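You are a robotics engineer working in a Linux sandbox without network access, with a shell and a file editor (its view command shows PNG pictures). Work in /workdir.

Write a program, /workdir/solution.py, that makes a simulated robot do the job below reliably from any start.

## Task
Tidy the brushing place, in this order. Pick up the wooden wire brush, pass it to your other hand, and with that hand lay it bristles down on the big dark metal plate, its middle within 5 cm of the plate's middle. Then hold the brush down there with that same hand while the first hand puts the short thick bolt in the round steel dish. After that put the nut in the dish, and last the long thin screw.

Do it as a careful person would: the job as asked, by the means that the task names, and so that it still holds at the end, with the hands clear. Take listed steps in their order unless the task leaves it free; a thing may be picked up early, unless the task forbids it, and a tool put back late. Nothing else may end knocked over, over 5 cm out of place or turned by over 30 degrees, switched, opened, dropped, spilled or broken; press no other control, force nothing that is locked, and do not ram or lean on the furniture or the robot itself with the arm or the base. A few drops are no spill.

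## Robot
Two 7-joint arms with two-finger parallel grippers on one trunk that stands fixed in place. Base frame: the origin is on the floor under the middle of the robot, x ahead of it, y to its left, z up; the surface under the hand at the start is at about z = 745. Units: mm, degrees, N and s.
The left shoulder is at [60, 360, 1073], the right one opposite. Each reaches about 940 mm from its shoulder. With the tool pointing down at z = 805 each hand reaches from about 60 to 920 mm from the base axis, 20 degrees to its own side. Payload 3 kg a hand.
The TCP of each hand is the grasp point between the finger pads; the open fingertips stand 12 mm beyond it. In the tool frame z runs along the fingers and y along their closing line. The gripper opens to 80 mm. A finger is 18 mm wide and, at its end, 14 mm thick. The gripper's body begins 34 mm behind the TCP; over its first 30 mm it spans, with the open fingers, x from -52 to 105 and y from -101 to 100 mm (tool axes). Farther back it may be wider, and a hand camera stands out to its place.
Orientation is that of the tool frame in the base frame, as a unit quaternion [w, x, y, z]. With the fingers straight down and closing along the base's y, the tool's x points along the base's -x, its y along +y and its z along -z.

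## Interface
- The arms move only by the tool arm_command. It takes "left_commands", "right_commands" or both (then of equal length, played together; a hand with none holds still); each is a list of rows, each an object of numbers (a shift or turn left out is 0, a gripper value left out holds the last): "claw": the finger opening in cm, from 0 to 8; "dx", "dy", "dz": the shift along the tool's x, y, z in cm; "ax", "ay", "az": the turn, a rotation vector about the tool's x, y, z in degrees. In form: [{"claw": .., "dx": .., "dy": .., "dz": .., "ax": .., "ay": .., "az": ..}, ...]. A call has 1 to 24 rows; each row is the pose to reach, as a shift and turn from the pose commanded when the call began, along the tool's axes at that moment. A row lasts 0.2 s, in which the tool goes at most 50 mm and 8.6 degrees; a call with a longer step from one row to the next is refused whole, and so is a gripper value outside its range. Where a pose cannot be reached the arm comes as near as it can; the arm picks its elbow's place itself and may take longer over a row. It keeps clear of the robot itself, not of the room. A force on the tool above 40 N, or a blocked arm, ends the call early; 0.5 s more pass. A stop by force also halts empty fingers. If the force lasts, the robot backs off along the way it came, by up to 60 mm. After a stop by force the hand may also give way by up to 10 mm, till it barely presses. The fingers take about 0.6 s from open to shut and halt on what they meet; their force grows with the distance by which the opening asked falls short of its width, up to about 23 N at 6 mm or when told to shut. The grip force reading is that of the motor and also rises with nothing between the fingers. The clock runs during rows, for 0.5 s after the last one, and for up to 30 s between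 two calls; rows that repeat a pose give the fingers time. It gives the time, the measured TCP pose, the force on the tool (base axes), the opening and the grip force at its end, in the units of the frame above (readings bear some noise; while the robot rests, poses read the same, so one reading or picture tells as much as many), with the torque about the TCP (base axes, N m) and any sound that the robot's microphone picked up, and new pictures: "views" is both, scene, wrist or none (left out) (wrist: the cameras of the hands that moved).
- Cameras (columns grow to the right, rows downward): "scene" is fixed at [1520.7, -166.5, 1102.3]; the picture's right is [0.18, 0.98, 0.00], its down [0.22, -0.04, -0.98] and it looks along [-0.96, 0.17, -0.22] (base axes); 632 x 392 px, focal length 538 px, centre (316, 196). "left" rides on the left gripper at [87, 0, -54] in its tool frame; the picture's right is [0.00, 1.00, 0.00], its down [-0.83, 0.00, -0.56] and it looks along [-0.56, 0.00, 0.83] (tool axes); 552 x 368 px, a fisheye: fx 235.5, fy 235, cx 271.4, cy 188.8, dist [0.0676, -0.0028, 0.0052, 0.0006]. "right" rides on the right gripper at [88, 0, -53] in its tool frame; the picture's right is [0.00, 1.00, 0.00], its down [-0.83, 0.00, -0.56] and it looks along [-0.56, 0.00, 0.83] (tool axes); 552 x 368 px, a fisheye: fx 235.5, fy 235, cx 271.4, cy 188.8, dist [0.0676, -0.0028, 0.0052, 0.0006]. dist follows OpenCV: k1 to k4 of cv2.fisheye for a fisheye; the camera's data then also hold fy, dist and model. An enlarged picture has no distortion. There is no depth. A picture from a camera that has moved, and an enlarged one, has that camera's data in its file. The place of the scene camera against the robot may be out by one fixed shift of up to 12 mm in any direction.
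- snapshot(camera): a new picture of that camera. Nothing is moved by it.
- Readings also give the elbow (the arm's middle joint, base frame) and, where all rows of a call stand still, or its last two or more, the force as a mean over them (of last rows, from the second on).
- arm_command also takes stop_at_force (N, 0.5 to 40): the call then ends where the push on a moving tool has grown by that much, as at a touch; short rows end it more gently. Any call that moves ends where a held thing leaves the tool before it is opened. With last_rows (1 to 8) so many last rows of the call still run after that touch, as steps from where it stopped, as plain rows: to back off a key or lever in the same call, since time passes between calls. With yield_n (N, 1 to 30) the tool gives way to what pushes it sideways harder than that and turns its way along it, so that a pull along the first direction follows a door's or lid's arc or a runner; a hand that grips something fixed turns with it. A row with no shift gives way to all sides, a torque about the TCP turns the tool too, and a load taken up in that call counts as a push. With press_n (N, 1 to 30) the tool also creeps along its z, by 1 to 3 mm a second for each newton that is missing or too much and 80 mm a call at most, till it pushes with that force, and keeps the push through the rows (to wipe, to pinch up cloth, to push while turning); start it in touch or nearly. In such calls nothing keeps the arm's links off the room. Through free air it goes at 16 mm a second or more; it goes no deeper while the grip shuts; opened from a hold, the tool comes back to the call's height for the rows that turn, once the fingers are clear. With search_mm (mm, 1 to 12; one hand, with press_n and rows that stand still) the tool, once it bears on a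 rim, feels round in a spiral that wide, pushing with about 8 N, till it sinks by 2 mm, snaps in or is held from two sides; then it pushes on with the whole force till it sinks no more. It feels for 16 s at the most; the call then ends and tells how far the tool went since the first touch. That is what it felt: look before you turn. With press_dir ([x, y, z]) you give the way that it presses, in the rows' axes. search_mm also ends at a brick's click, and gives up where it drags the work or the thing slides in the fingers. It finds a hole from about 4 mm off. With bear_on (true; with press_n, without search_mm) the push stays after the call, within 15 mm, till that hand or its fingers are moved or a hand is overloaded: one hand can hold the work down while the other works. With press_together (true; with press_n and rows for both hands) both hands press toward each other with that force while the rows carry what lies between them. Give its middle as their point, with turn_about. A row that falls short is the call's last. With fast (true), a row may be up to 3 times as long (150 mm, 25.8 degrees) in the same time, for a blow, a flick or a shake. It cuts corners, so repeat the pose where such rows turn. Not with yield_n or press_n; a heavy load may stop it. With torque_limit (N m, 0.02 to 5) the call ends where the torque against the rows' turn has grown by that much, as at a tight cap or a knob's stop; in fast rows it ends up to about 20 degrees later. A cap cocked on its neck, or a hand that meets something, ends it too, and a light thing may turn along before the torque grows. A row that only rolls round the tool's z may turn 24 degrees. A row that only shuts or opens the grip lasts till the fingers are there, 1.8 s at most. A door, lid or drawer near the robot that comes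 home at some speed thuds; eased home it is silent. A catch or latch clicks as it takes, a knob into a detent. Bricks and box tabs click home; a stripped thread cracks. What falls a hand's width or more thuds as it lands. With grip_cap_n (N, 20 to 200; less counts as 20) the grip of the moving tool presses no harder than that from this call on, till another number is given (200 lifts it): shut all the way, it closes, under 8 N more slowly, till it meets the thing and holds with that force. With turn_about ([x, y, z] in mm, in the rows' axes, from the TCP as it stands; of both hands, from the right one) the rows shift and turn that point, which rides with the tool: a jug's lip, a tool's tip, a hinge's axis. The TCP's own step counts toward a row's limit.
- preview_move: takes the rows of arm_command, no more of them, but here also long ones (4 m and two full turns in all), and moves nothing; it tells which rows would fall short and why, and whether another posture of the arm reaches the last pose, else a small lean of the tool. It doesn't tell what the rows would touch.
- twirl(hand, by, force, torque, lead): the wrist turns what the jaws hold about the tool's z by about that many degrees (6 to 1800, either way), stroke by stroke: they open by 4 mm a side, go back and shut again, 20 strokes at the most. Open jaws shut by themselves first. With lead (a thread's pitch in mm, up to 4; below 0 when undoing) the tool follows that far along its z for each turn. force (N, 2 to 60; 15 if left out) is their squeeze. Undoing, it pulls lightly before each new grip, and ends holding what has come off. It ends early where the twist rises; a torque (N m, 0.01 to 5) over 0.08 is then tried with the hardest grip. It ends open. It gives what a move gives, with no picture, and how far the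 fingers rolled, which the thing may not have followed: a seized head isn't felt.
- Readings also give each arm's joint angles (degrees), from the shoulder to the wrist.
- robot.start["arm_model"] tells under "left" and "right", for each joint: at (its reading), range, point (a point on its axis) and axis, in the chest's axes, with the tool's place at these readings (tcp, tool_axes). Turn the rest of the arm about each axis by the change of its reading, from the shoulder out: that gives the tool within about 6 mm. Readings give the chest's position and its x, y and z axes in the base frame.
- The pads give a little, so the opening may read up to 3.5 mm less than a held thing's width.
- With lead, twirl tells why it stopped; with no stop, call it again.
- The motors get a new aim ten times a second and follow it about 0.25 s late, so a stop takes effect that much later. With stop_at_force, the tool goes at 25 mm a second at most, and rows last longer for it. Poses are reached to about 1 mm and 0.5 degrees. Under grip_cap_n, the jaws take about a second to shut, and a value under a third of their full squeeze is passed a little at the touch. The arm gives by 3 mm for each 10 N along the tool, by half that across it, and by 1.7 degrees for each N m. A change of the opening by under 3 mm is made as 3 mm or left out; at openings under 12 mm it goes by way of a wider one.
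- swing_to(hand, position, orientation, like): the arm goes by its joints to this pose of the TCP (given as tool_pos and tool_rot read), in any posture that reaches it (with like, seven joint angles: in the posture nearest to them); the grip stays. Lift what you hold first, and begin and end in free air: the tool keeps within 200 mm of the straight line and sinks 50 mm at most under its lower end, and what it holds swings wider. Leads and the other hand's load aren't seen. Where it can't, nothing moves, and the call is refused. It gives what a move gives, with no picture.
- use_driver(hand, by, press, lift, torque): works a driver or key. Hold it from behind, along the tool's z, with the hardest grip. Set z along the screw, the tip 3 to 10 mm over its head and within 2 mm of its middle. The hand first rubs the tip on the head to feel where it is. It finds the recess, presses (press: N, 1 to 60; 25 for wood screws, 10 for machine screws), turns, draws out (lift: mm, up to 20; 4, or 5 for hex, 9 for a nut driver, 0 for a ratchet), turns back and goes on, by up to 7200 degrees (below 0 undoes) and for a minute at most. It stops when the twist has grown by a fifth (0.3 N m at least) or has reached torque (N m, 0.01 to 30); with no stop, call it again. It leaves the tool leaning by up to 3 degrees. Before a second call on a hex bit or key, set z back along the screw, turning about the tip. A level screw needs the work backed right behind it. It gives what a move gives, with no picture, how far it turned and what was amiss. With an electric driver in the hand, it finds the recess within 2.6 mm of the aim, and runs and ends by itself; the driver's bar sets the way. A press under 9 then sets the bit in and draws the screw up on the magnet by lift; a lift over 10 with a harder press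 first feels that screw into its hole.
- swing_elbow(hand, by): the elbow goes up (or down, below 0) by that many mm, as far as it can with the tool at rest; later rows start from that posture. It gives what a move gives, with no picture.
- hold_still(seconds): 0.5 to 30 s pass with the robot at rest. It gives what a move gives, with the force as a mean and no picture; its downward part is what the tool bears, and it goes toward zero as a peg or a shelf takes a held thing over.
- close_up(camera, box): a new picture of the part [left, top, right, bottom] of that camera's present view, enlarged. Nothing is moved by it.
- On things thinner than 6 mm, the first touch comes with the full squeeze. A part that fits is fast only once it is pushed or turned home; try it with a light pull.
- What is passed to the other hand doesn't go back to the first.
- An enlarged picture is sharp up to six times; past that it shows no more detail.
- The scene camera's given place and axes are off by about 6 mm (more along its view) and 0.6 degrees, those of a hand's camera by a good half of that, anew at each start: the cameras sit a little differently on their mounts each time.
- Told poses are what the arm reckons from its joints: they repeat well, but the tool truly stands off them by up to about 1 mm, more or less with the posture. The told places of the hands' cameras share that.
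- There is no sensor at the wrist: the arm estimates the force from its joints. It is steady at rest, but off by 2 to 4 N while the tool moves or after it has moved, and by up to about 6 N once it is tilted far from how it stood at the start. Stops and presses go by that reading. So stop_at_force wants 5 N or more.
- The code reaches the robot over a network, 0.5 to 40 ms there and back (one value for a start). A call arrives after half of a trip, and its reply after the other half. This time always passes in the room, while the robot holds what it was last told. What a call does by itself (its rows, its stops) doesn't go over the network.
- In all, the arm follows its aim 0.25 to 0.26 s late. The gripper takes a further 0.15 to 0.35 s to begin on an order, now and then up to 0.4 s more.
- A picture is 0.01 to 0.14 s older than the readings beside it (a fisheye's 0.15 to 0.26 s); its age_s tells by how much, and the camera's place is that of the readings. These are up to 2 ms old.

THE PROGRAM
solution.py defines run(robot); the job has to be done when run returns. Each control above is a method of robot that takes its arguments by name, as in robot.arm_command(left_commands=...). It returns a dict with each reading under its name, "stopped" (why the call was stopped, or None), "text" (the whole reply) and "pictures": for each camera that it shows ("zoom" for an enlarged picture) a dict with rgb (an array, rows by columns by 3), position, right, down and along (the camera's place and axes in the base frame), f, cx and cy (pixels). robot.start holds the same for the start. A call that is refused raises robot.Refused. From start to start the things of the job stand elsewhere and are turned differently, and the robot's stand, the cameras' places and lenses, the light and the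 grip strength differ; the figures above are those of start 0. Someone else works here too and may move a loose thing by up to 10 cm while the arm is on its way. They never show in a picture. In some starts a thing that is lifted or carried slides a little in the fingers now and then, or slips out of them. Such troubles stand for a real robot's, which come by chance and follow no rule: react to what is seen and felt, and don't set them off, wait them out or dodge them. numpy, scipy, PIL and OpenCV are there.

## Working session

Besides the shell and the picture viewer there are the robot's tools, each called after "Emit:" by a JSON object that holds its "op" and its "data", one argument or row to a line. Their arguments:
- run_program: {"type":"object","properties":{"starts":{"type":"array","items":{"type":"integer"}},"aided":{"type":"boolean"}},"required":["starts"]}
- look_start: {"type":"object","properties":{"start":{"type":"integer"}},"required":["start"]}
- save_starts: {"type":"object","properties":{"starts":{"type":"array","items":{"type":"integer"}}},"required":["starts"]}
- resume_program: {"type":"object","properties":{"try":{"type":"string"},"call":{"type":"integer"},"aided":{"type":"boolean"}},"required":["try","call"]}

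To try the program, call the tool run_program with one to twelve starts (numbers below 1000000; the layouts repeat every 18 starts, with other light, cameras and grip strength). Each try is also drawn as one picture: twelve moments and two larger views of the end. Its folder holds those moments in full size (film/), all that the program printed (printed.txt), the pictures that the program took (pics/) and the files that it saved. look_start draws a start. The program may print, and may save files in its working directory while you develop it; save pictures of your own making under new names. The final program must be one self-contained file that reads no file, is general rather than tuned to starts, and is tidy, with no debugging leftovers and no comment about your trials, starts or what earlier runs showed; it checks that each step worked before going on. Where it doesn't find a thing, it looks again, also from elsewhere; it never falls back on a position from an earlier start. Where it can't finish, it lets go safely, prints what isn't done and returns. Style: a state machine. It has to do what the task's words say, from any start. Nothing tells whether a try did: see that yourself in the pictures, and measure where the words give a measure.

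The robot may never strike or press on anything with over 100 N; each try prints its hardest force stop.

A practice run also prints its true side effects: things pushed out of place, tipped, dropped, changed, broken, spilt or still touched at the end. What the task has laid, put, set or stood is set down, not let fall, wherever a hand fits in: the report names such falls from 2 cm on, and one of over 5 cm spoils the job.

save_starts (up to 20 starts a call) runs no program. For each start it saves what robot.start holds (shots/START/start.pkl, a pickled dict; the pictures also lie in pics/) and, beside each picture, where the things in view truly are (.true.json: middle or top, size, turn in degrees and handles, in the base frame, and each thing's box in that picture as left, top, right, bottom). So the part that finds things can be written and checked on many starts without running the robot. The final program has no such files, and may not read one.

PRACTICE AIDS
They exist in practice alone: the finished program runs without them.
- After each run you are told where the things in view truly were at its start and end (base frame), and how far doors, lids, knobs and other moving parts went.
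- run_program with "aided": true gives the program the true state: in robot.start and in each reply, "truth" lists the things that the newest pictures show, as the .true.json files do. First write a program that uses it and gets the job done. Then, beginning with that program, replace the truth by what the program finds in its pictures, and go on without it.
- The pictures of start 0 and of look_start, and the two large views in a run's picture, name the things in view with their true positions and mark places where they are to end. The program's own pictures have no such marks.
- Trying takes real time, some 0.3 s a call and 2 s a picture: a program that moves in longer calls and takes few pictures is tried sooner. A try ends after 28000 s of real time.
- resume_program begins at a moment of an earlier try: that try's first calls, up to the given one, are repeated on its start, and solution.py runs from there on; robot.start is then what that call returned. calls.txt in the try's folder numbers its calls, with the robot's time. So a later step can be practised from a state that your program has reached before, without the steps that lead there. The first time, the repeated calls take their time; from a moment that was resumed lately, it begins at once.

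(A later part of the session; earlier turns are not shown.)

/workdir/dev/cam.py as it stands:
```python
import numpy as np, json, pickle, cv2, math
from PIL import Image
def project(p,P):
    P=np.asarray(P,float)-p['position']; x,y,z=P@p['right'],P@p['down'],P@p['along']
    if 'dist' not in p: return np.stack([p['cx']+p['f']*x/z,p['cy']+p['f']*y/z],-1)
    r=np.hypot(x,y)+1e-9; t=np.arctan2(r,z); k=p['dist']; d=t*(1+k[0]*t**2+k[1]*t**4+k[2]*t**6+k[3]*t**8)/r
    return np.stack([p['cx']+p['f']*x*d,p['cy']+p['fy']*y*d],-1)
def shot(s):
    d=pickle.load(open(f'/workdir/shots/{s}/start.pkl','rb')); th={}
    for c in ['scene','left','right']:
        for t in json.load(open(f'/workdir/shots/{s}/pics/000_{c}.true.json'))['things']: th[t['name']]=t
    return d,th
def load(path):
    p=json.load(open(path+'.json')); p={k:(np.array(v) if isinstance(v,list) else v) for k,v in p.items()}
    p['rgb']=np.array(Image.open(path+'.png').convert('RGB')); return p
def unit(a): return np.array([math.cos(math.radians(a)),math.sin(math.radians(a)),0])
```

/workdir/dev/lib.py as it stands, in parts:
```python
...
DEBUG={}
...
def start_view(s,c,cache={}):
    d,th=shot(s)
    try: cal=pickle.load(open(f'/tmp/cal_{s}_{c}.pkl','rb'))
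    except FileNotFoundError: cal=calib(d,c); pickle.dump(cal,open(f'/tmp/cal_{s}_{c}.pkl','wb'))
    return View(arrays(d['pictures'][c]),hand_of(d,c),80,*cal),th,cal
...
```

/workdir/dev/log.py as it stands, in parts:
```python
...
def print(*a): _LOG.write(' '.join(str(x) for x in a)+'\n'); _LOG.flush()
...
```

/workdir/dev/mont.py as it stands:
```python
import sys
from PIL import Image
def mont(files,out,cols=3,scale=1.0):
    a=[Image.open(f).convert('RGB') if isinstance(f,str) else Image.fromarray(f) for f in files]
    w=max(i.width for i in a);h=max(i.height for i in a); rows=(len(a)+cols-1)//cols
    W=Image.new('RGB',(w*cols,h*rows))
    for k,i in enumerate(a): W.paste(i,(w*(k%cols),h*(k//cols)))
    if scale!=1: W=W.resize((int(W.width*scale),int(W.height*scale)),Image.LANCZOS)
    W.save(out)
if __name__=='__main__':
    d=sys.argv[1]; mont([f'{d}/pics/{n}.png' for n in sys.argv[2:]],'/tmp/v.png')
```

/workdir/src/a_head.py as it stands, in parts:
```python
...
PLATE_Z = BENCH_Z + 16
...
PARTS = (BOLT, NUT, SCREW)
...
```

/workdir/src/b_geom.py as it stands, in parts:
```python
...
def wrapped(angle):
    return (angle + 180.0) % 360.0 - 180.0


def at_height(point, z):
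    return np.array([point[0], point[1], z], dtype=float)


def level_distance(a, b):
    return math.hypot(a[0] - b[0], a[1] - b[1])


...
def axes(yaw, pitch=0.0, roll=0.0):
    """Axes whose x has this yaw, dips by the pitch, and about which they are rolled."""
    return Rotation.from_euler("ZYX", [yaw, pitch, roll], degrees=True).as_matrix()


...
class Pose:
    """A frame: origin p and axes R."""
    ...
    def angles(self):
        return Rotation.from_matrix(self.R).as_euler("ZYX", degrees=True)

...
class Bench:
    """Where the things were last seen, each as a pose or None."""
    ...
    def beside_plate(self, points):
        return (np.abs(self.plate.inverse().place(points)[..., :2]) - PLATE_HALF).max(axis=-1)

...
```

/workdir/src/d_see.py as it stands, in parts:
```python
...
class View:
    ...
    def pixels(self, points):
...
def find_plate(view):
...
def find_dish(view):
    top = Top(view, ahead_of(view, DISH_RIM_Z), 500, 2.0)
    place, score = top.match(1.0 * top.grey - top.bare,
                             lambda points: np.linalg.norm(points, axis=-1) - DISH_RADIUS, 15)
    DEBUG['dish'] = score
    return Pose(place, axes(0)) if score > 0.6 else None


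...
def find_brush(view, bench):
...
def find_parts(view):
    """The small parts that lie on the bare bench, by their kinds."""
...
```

View /tmp/v.png

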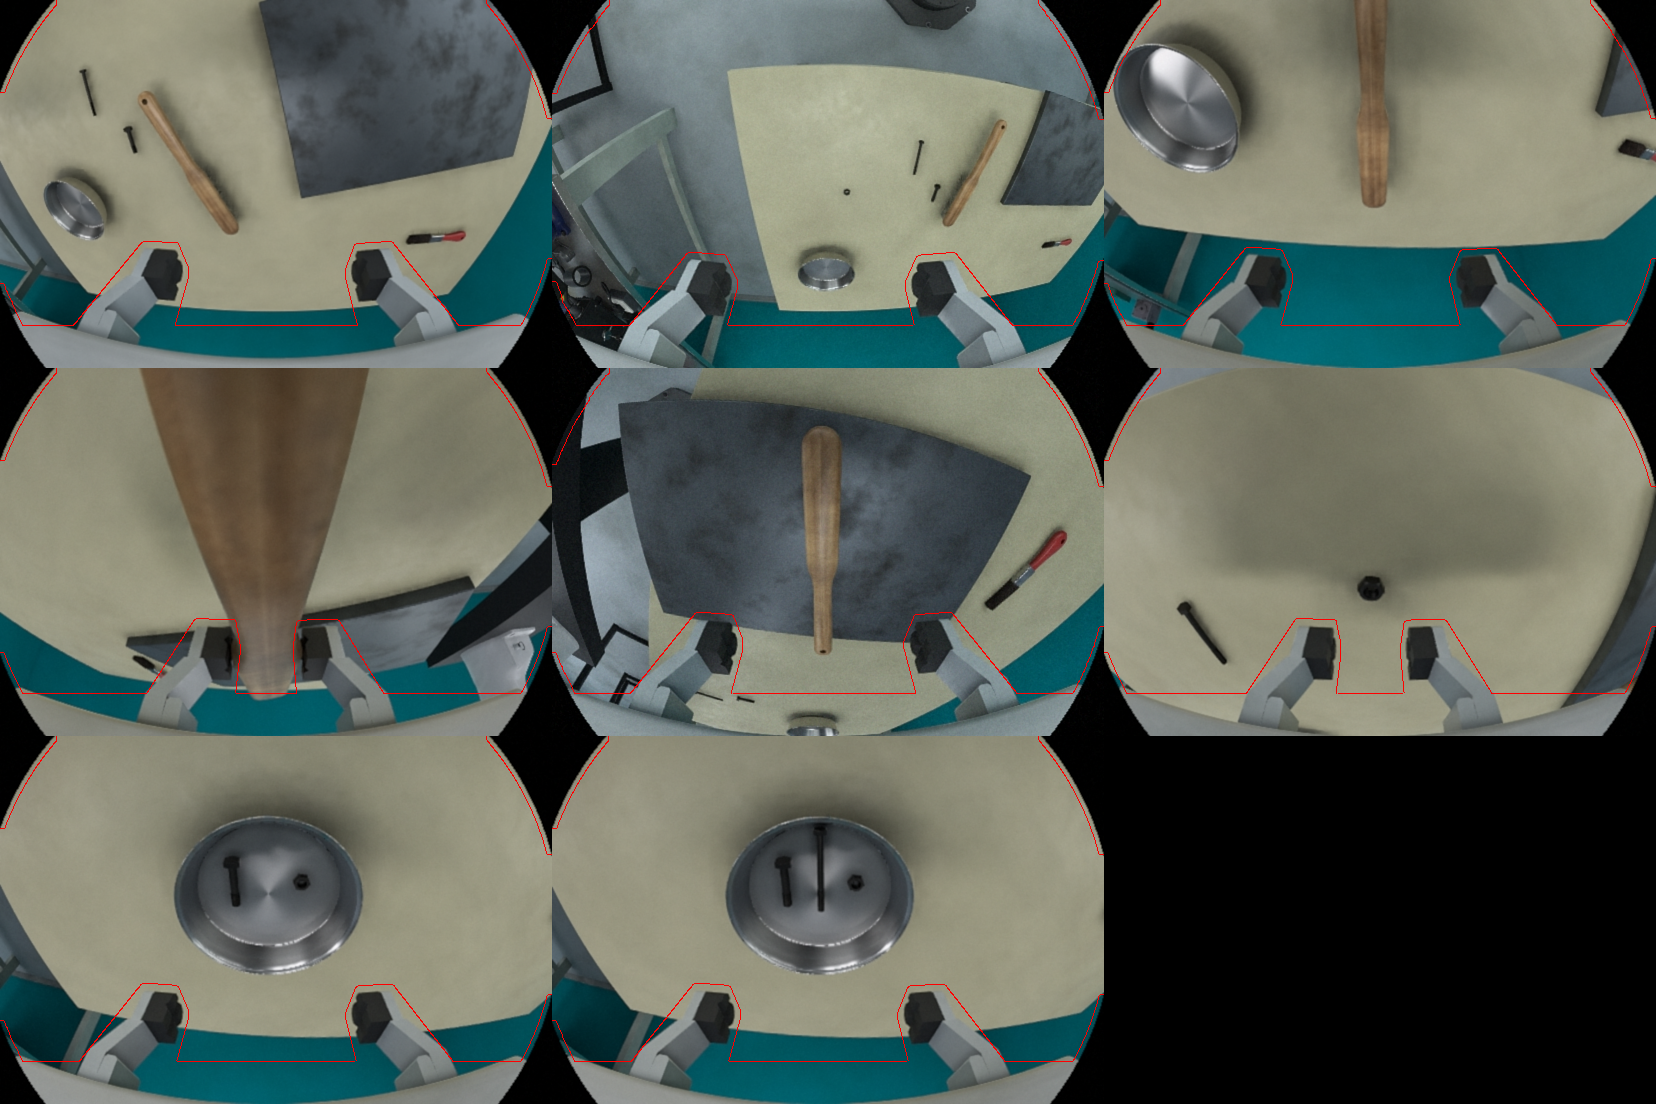

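```bash
cd /workdir && cat > /tmp/t2.py <<'EOF'
exec(open('/workdir/dev/lib.py').read())
import time
lo,hi=int(sys.argv[1]),int(sys.argv[2])
for s in range(lo,hi):
    out=f'{s:2d} '
    L,th,_=start_view(s,'left'); R,_,_=start_view(s,'right'); b=Bench()
    t=time.time()
    for nm,v in (('L',L),('R',R)):
        p=find_plate(v); T=th['cast plate']
        out+=f"P{nm} {DEBUG['plate']:.2f} "+(f"{level_distance(p.p,T['centre']):3.0f} {(p.heading-T['yaw']+90)%180-90:3.0f}|" if p else '  -   -|')
        if nm=='L': b.plate=p
    for nm,v in (('L',L),('R',R)):
        p=find_dish(v); T=th.get('steel parts dish')
        out+=f"D{nm} {DEBUG['dish']:.2f} "+(f"{level_distance(p.p,T['centre']):3.0f}|" if p and T else '  -|')
    for nm,v in (('L',L),('R',R)):
        DEBUG['brush']=(0,[0]); p=find_brush(v,b); T=th['wire brush']
        sc=sorted(DEBUG['brush'][1])[::-1]+[0]
        out+=f"B{nm} {DEBUG['brush'][0]:.2f} {sc[1]/max(sc[0],1):.2f} "+(f"{level_distance(p.p,T['centre']):3.0f} {wrapped(p.heading-T['yaw']):4.1f} r{p.angles[2]:.0f}|" if p else '  -|')
    ps=find_parts(R)
    for k,n in zip(PARTS,('short bolt','steel nut','75 mm screw')):
        out+=(f" {level_distance(ps[k].p,th[n]['centre']):.1f}" if k in ps and n in th else ' -' if k not in ps else ' ?')
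    print(out,f'{time.time()-t:.1f}s',flush=True)
EOF
(python3 /tmp/t2.py 0 29 > /tmp/o1 2>&1 & python3 /tmp/t2.py 29 58 > /tmp/o2 2>&1; wait; cat /tmp/o1 /tmp/o2)
```

```text
 0 PL 0.73   2  -1|PR 0.41   -   -|DL 0.96   2|DR 0.97   2|BL 0.95 0.71   5  0.9 r0|BR 0.93 0.84   5 -0.5 r0| 1.4 - 1.8 1.1s
 1 PL 0.82  10   2|PR 0.43   -   -|DL 0.38   -|DR 0.75   7|BL 0.92 0.81   6 -0.7 r0|BR 0.97 0.76  10 -0.8 r0| 1.7 ? 2.6 1.1s
 2 PL 0.83   2  -1|PR 0.47   -   -|DL 0.38   -|DR 0.94   3|BL 0.96 0.76   4 -0.9 r0|BR 0.96 0.63   5  0.8 r0| 1.0 0.7 2.1 1.0s
 3 PL 0.66   3  -1|PR 0.43   -   -|DL 0.37   -|DR 0.97   4|BL 0.95 0.70   7 -1.0 r0|BR 0.97 0.72   8 -0.1 r0| 2.3 2.0 2.3 1.0s
 4 PL 0.66   4   0|PR 0.42   -   -|DL 0.78   8|DR 0.96   4|BL 0.96 0.78   3  1.2 r0|BR 0.00 0.00   -| 3.0 195.2 3.2 0.8s
 5 PL 0.81   6   1|PR 0.43   -   -|DL 0.75   2|DR 0.97   1|BL 0.95 0.64   4 -0.1 r0|BR 0.91 0.89  14 -1.2 r0| 3.5 4.8 4.1 1.0s
 6 PL 0.97   2   1|PR 0.36   -   -|DL 0.38   -|DR 0.96   2|BL 0.91 0.92  17  1.0 r83|BR 0.00 0.00   -| 1.8 3.8 2.8 0.8s
 7 PL 0.69   4  -1|PR 0.36   -   -|DL 0.40   -|DR 0.95   5|BL 0.94 0.76   3  0.1 r0|BR 0.94 0.87   7 -1.4 r0| 3.8 3.2 3.5 1.0s
 8 PL 0.92   7   0|PR 0.46   -   -|DL 0.38   -|DR 0.96   5|BL 0.97 0.66   5  0.7 r0|BR 0.94 0.91   2 -0.5 r0| 2.2 1.1 2.5 1.0s
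 9 PL 0.87   5  -1|PR 0.42   -   -|DL 0.38   -|DR 0.98   3|BL 0.94 0.75   7  0.8 r0|BR 0.93 0.92   5 -1.7 r0| 0.1 0.6 1.5 1.0s
10 PL 0.88   5  -1|PR 0.37   -   -|DL 0.47   -|DR 0.95   7|BL 0.91 0.67  14  0.5 r0|BR 0.96 0.91  14 -2.8 r0| 6.4 4.1 6.3 1.1s
11 PL 0.72   3  -0|PR 0.37   -   -|DL 0.38   -|DR 0.94   2|BL 0.96 0.65   2 -0.4 r0|BR 0.96 0.65   6  1.1 r0| 1.7 3.6 2.8 1.1s
12 PL 0.96   2   0|PR 0.68  12   0|DL 0.97   5|DR 0.97   6|BL 0.95 0.67   4 -0.1 r0|BR 0.92 0.87   8 -1.0 r0| 2.9 3.5 3.4 1.1s
13 PL 0.68   5   0|PR 0.41   -   -|DL 0.59   -|DR 0.97   4|BL 0.96 0.62   4 -0.4 r0|BR 0.95 0.80   7  0.7 r0| 1.8 1.4 2.3 1.0s
14 PL 0.88   6   0|PR 0.36   -   -|DL 0.91   4|DR 0.96   3|BL 0.97 0.69   4 -0.7 r0|BR 0.94 0.86   8  1.7 r0| 3.0 1.7 3.9 1.0s
15 PL 0.98   5   0|PR 0.60   -   -|DL 0.38   -|DR 0.84   5|BL 0.93 0.76   7  0.4 r0|BR 0.94 0.83   5 -1.3 r0| 3.3 4.7 3.3 1.1s
16 PL 0.76   3   0|PR 0.49   -   -|DL 0.76   7|DR 0.94   5|BL 0.95 0.64   2 -0.1 r0|BR 0.97 0.65   4  1.6 r0| 4.0 1.2 2.9 1.0s
17 PL 0.58   -   -|PR 0.40   -   -|DL 0.96   6|DR 0.69   4|BL 0.97 0.68   5 -0.2 r0|BR 0.93 0.88   6 -1.1 r0| 2.4 2.7 3.4 1.0s
18 PL 0.85   1  -1|PR 0.39   -   -|DL 0.74   7|DR 0.97   7|BL 0.95 0.78   5  0.8 r0|BR 0.92 0.70  10 -0.2 r0| 4.4 1.9 4.0 1.0s
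19 PL 0.57   -   -|PR 0.43   -   -|DL 0.49   -|DR 0.77   7|BL 0.94 0.84   6 -1.2 r0|BR 0.97 0.80  17  1.1 r0| 6.4 7.9 5.9 1.0s
20 PL 0.83   7  -1|PR 0.45   -   -|DL 0.38   -|DR 0.93  11|BL 0.97 0.86   5 -0.7 r0|BR 0.97 0.71   8 -0.0 r0| 4.2 2.9 5.2 1.1s
21 PL 0.87   3  -1|PR 0.40   -   -|DL 0.37   -|DR 0.96   2|BL 0.00 0.00   -|BR 0.96 0.67   4  0.9 r0| 162.0 3.4 1.8 0.8s
22 PL 0.83   4   0|PR 0.40   -   -|DL 0.96   1|DR 0.96   2|BL 0.91 0.86   2  0.8 r0|BR 0.95 0.75   4 -0.7 r0| 0.3 1.3 0.7 1.1s
23 PL 0.88   1   1|PR 0.37   -   -|DL 0.38   -|DR 0.95   9|BL 0.93 0.72   7  0.7 r0|BR 0.94 0.84   7 -2.0 r0| 4.3 4.3 4.3 1.0s
24 PL 0.90   3   1|PR 0.45   -   -|DL 0.38   -|DR 0.70   2|BL 0.96 0.81   2 -1.5 r0|BR 0.95 0.69   7 -0.4 r0| 1.9 2.8 1.8 1.0s
25 PL 0.62   4   2|PR 0.39   -   -|DL 0.57   -|DR 0.97   6|BL 0.97 0.72   2  0.0 r0|BR 0.94 0.76   3 -1.7 r0| 0.9 1.6 0.6 1.0s
26 PL 0.84  11   0|PR 0.47   -   -|DL 0.55   -|DR 0.96   5|BL 0.94 0.69   5  0.2 r0|BR 0.94 0.86   3 -1.0 r0| 1.5 1.3 2.3 1.0s
27 PL 0.81   1  -1|PR 0.35   -   -|DL 0.84   6|DR 0.97   5|BL 0.93 0.68   6  0.5 r0|BR 0.94 0.88   4 -1.6 r0| 3.0 2.6 3.9 1.0s
28 PL 0.81   6  -1|PR 0.37   -   -|DL 0.41   -|DR 0.97   3|BL 0.00 0.00   -|BR 0.94 0.90   8 -2.8 r0| 1.1 0.7 1.7 1.0s
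29 PL 0.60   -   -|PR 0.36   -   -|DL 0.38   -|DR 0.96   6|BL 0.97 0.94   3 -0.3 r0|BR 0.96 0.64   6  0.6 r0| 3.4 2.9 4.1 1.1s
30 PL 0.91   3   0|PR 0.78  12   0|DL 0.79   3|DR 0.97   6|BL 0.95 0.63   2  0.3 r0|BR 0.94 0.73   6 -0.9 r0| 3.0 2.6 3.2 1.0s
31 PL 0.90   4   0|PR 0.41   -   -|DL 0.48   -|DR 0.96   5|BL 0.75 0.93   3 177.8 r0|BR 0.94 0.98  17 -0.6 r-83| 2.3 2.2 2.9 1.0s
32 PL 0.83   2   0|PR 0.35   -   -|DL 0.77   4|DR 0.97   1|BL 0.95 0.64   2 -0.6 r0|BR 0.95 0.83   6  1.6 r0| 3.1 0.9 3.3 1.0s
33 PL 0.98   3   0|PR 0.62   8   0|DL 0.37   -|DR 0.97   3|BL 0.95 0.75   2  0.4 r0|BR 0.91 0.78   8 -0.4 r0| 3.1 3.8 2.9 1.0s
34 PL 0.78   4   0|PR 0.35   -   -|DL 0.38   -|DR 0.95   1|BL 0.95 0.67   3 -0.1 r0|BR 0.96 0.71   5  1.7 r0| 1.3 1.0 2.0 1.0s
35 PL 0.74   2   1|PR 0.41   -   -|DL 0.38   -|DR 0.97   5|BL 0.95 0.66   3  0.5 r0|BR 0.95 0.74   5 -1.4 r0| 3.1 3.3 3.1 1.0s
36 PL 0.84   5  -1|PR 0.39   -   -|DL 0.94  10|DR 0.97   3|BL 0.94 0.73   8  1.2 r0|BR 0.93 0.71   4 -0.6 r0| 262.8 - 1.1 0.9s
37 PL 0.84   7  -1|PR 0.45   -   -|DL 0.38   -|DR 0.76   6|BL 0.93 0.90  10 -0.8 r0|BR 0.96 0.74  10  0.0 r0| 3.9 5.2 4.3 1.0s
38 PL 0.80   2  -1|PR 0.50   -   -|DL 0.51   -|DR 0.96   9|BL 0.95 0.89   7 -0.7 r0|BR 0.97 0.66   6  0.2 r0| 3.1 1.6 3.2 1.0s
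39 PL 0.94   2  -1|PR 0.47   -   -|DL 0.71   5|DR 0.97   6|BL 0.96 0.74   6 -0.8 r0|BR 0.97 0.68  10  0.4 r0| 225.5 5.0 5.5 1.0s
40 PL 0.69   5   0|PR 0.37   -   -|DL 0.37   -|DR 0.90   7|BL 0.00 0.00   -|BR 0.97 0.96  10 -1.7 r0| 3.4 3.7 3.8 0.8s
41 PL 0.70   8  -2|PR 0.46   -   -|DL 0.37   -|DR 0.96   7|BL 0.95 0.76   2 -0.3 r0|BR 0.93 0.91  12 -1.4 r0| 4.7 5.0 5.3 1.0s
42 PL 0.97   7   1|PR 0.51   -   -|DL 0.38   -|DR 0.41   -|BL 0.96 0.89   9 -0.4 r0|BR 0.96 0.68   3 -0.7 r0| 1.7 1.6 0.8 1.0s
43 PL 0.68   3  -1|PR 0.36   -   -|DL 0.59   -|DR 0.97   3|BL 0.95 0.65   4 -0.5 r0|BR 0.95 0.92   4 -1.5 r0| 0.7 1.7 1.8 1.0s
44 PL 0.98  10   0|PR 0.46   -   -|DL 0.38   -|DR 0.61   2|BL 0.94 0.84   3  1.1 r0|BR 0.94 0.79   3 -0.5 r0| 0.4 0.5 1.2 1.0s
45 PL 0.68   3  -1|PR 0.47   -   -|DL 0.50   -|DR 0.97   3|BL 0.95 0.70   2  0.6 r0|BR 0.95 0.71   4 -0.9 r0| 1.6 1.8 2.5 1.0s
46 PL 0.69   1  -1|PR 0.41   -   -|DL 0.44   -|DR 0.93  13|BL 0.22 0.37   -|BR 0.97 0.99  13 -4.0 r83| 6.7 3.9 6.3 1.1s
47 PL 0.67   3  -0|PR 0.36   -   -|DL 0.50   -|DR 0.87   3|BL 0.98 0.97   3  0.1 r0|BR 0.93 0.71   9  1.3 r0| 4.0 3.8 3.9 1.0s
48 PL 0.90   5   1|PR 0.65  14  -2|DL 0.48   -|DR 0.97   4|BL 0.94 0.67   6  0.1 r0|BR 0.94 0.82   5 -1.2 r0| 1.0 2.5 2.0 1.0s
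49 PL 0.87   2   0|PR 0.39   -   -|DL 0.37   -|DR 0.97   3|BL 0.00 0.00   -|BR 0.96 0.85   7  0.3 r0| 1.7 0.7 2.4 0.8s
50 PL 0.78   9   0|PR 0.40   -   -|DL 0.76   7|DR 0.95   8|BL 0.97 0.68   4 -0.2 r0|BR 0.95 0.80   7  0.3 r0| 5.6 5.6 6.5 1.1s
51 PL 0.98   2   0|PR 0.59   -   -|DL 0.38   -|DR 0.81   5|BL 0.95 0.72   2  0.4 r0|BR 0.94 0.84   7 -1.5 r0| 3.1 4.8 2.8 1.1s
52 PL 0.76  16   0|PR 0.48   -   -|DL 0.66   9|DR 0.95   4|BL 0.97 0.63   4 -0.5 r0|BR 0.97 0.68   5  1.0 r0| 281.1 1.9 2.0 1.0s
53 PL 0.76   1   1|PR 0.37   -   -|DL 0.95  10|DR 0.76   5|BL 0.94 0.72   5  0.1 r0|BR 0.94 0.84   7 -1.0 r0| 295.8 2.6 2.5 1.0s
54 PL 0.72   3  -1|PR 0.38   -   -|DL 0.96   3|DR 0.97   3|BL 0.95 0.69   3  0.7 r0|BR 0.92 0.83   8 -0.7 r0| 3.8 - 3.9 0.9s
55 PL 0.84   4  -1|PR 0.37   -   -|DL 0.38   -|DR 0.92   2|BL 0.90 0.82  12 -2.0 r0|BR 0.96 0.83   9  0.4 r0| 1.7 394.4 2.7 1.1s
56 PL 0.70   3  -1|PR 0.40   -   -|DL 0.55   -|DR 0.69   4|BL 0.95 0.88   6 -1.2 r0|BR 0.96 0.68   4  0.6 r0| 0.2 259.9 1.0 1.0s
57 PL 0.63   6  -1|PR 0.48   -   -|DL 0.41   -|DR 0.98   4|BL 0.97 0.78   2 -0.8 r0|BR 0.96 0.65   8  0.4 r0| 3.0 - 3.4 1.0s
```

```bash
cd /workdir && cat > /tmp/t3.py <<'EOF'
exec(open('/workdir/dev/lib.py').read())
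np.set_printoptions(precision=2)
P=[];F=[];Bn=[];D=[]
for s in range(58):
    L,th,_=start_view(s,'left'); R,_,_=start_view(s,'right'); b=Bench(); T=th['cast plate']; b.plate=Pose(T['centre'],axes(T['yaw']))
    top=Top(L,at_height(T['centre'],PLATE_Z),250,5.); m=top.seen&(b.beside_plate(top.points)<-10)
    f=lambda top,m: np.r_[np.percentile(top.brightness[m],[2,50,98]),np.percentile(top.redness[m],[2,50,98]),np.percentile(top.warmth[m],[2,50,98])]
    P.append(f(top,m))
    top=Top(R,np.array([600,-300,745.]),600,5.); m=top.grey&(top.points[...,1]<-650)&(top.points[...,0]<700)
    if m.sum()>50: F.append(f(top,m))
    p=top.points; m=top.bare&(abs(p[...,0]-650)<200)&(abs(p[...,1]+200)<200); Bn.append(f(top,m))
    T=th['steel parts dish']; top=Top(R,at_height(T['centre'],787),80,2.); m=top.seen&(np.linalg.norm((top.points-T['centre'])[...,:2],axis=-1)<65)
    if m.sum()>100: D.append(f(top,m))
for n,A in (('plate',P),('floor',F),('bench',Bn),('dish',D)): print(n); print(np.percentile(A,[0,50,100],axis=0))
ims=[]
for s in (4,21,36,39,52,55):
    R,th,_=start_view(s,'right'); ps=find_parts(R); im=R.picture['rgb'].copy()
    for k,p in ps.items():
        q=R.pixels(p.p).astype(int); cv2.circle(im,tuple(q.tolist()),12,(255,0,0),1); cv2.putText(im,k.name,(int(q[0])+12,int(q[1])),0,.4,(255,0,0))
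    ims.append(im)
mont(ims,'/tmp/v.png')
EOF
python3 /tmp/t3.py
```

```text
plate
[[-1.07 -0.9  -0.79 -0.16 -0.12 -0.09 -0.4  -0.36 -0.3 ]
 [-0.97 -0.71 -0.3  -0.13 -0.1  -0.07 -0.37 -0.33 -0.28]
 [-0.77 -0.58 -0.13 -0.06 -0.03 -0.   -0.21 -0.16 -0.12]]
floor
[[-3.72 -0.54 -0.31 -0.18 -0.11 -0.08 -0.43 -0.3  -0.25]
 [-1.91 -0.46 -0.18 -0.14 -0.1  -0.07 -0.34 -0.29 -0.22]
 [-0.6  -0.3   0.   -0.12 -0.09  0.02 -0.31 -0.28 -0.17]]
bench
[[-0.87 -0.01  0.04 -0.02 -0.    0.   -0.05 -0.01  0.01]
 [-0.65  0.01  0.08 -0.01 -0.    0.01 -0.04 -0.01  0.03]
 [-0.17  0.03  0.11 -0.01  0.    0.04 -0.02 -0.    0.06]]
dish
[[-1.1  -0.53 -0.33 -0.11 -0.07 -0.03 -0.35 -0.27 -0.19]
 [-0.92 -0.45  0.11 -0.1  -0.05 -0.01 -0.33 -0.24 -0.17]
 [-0.69  0.45  0.46 -0.04 -0.02  0.   -0.21 -0.19 -0.12]]
```

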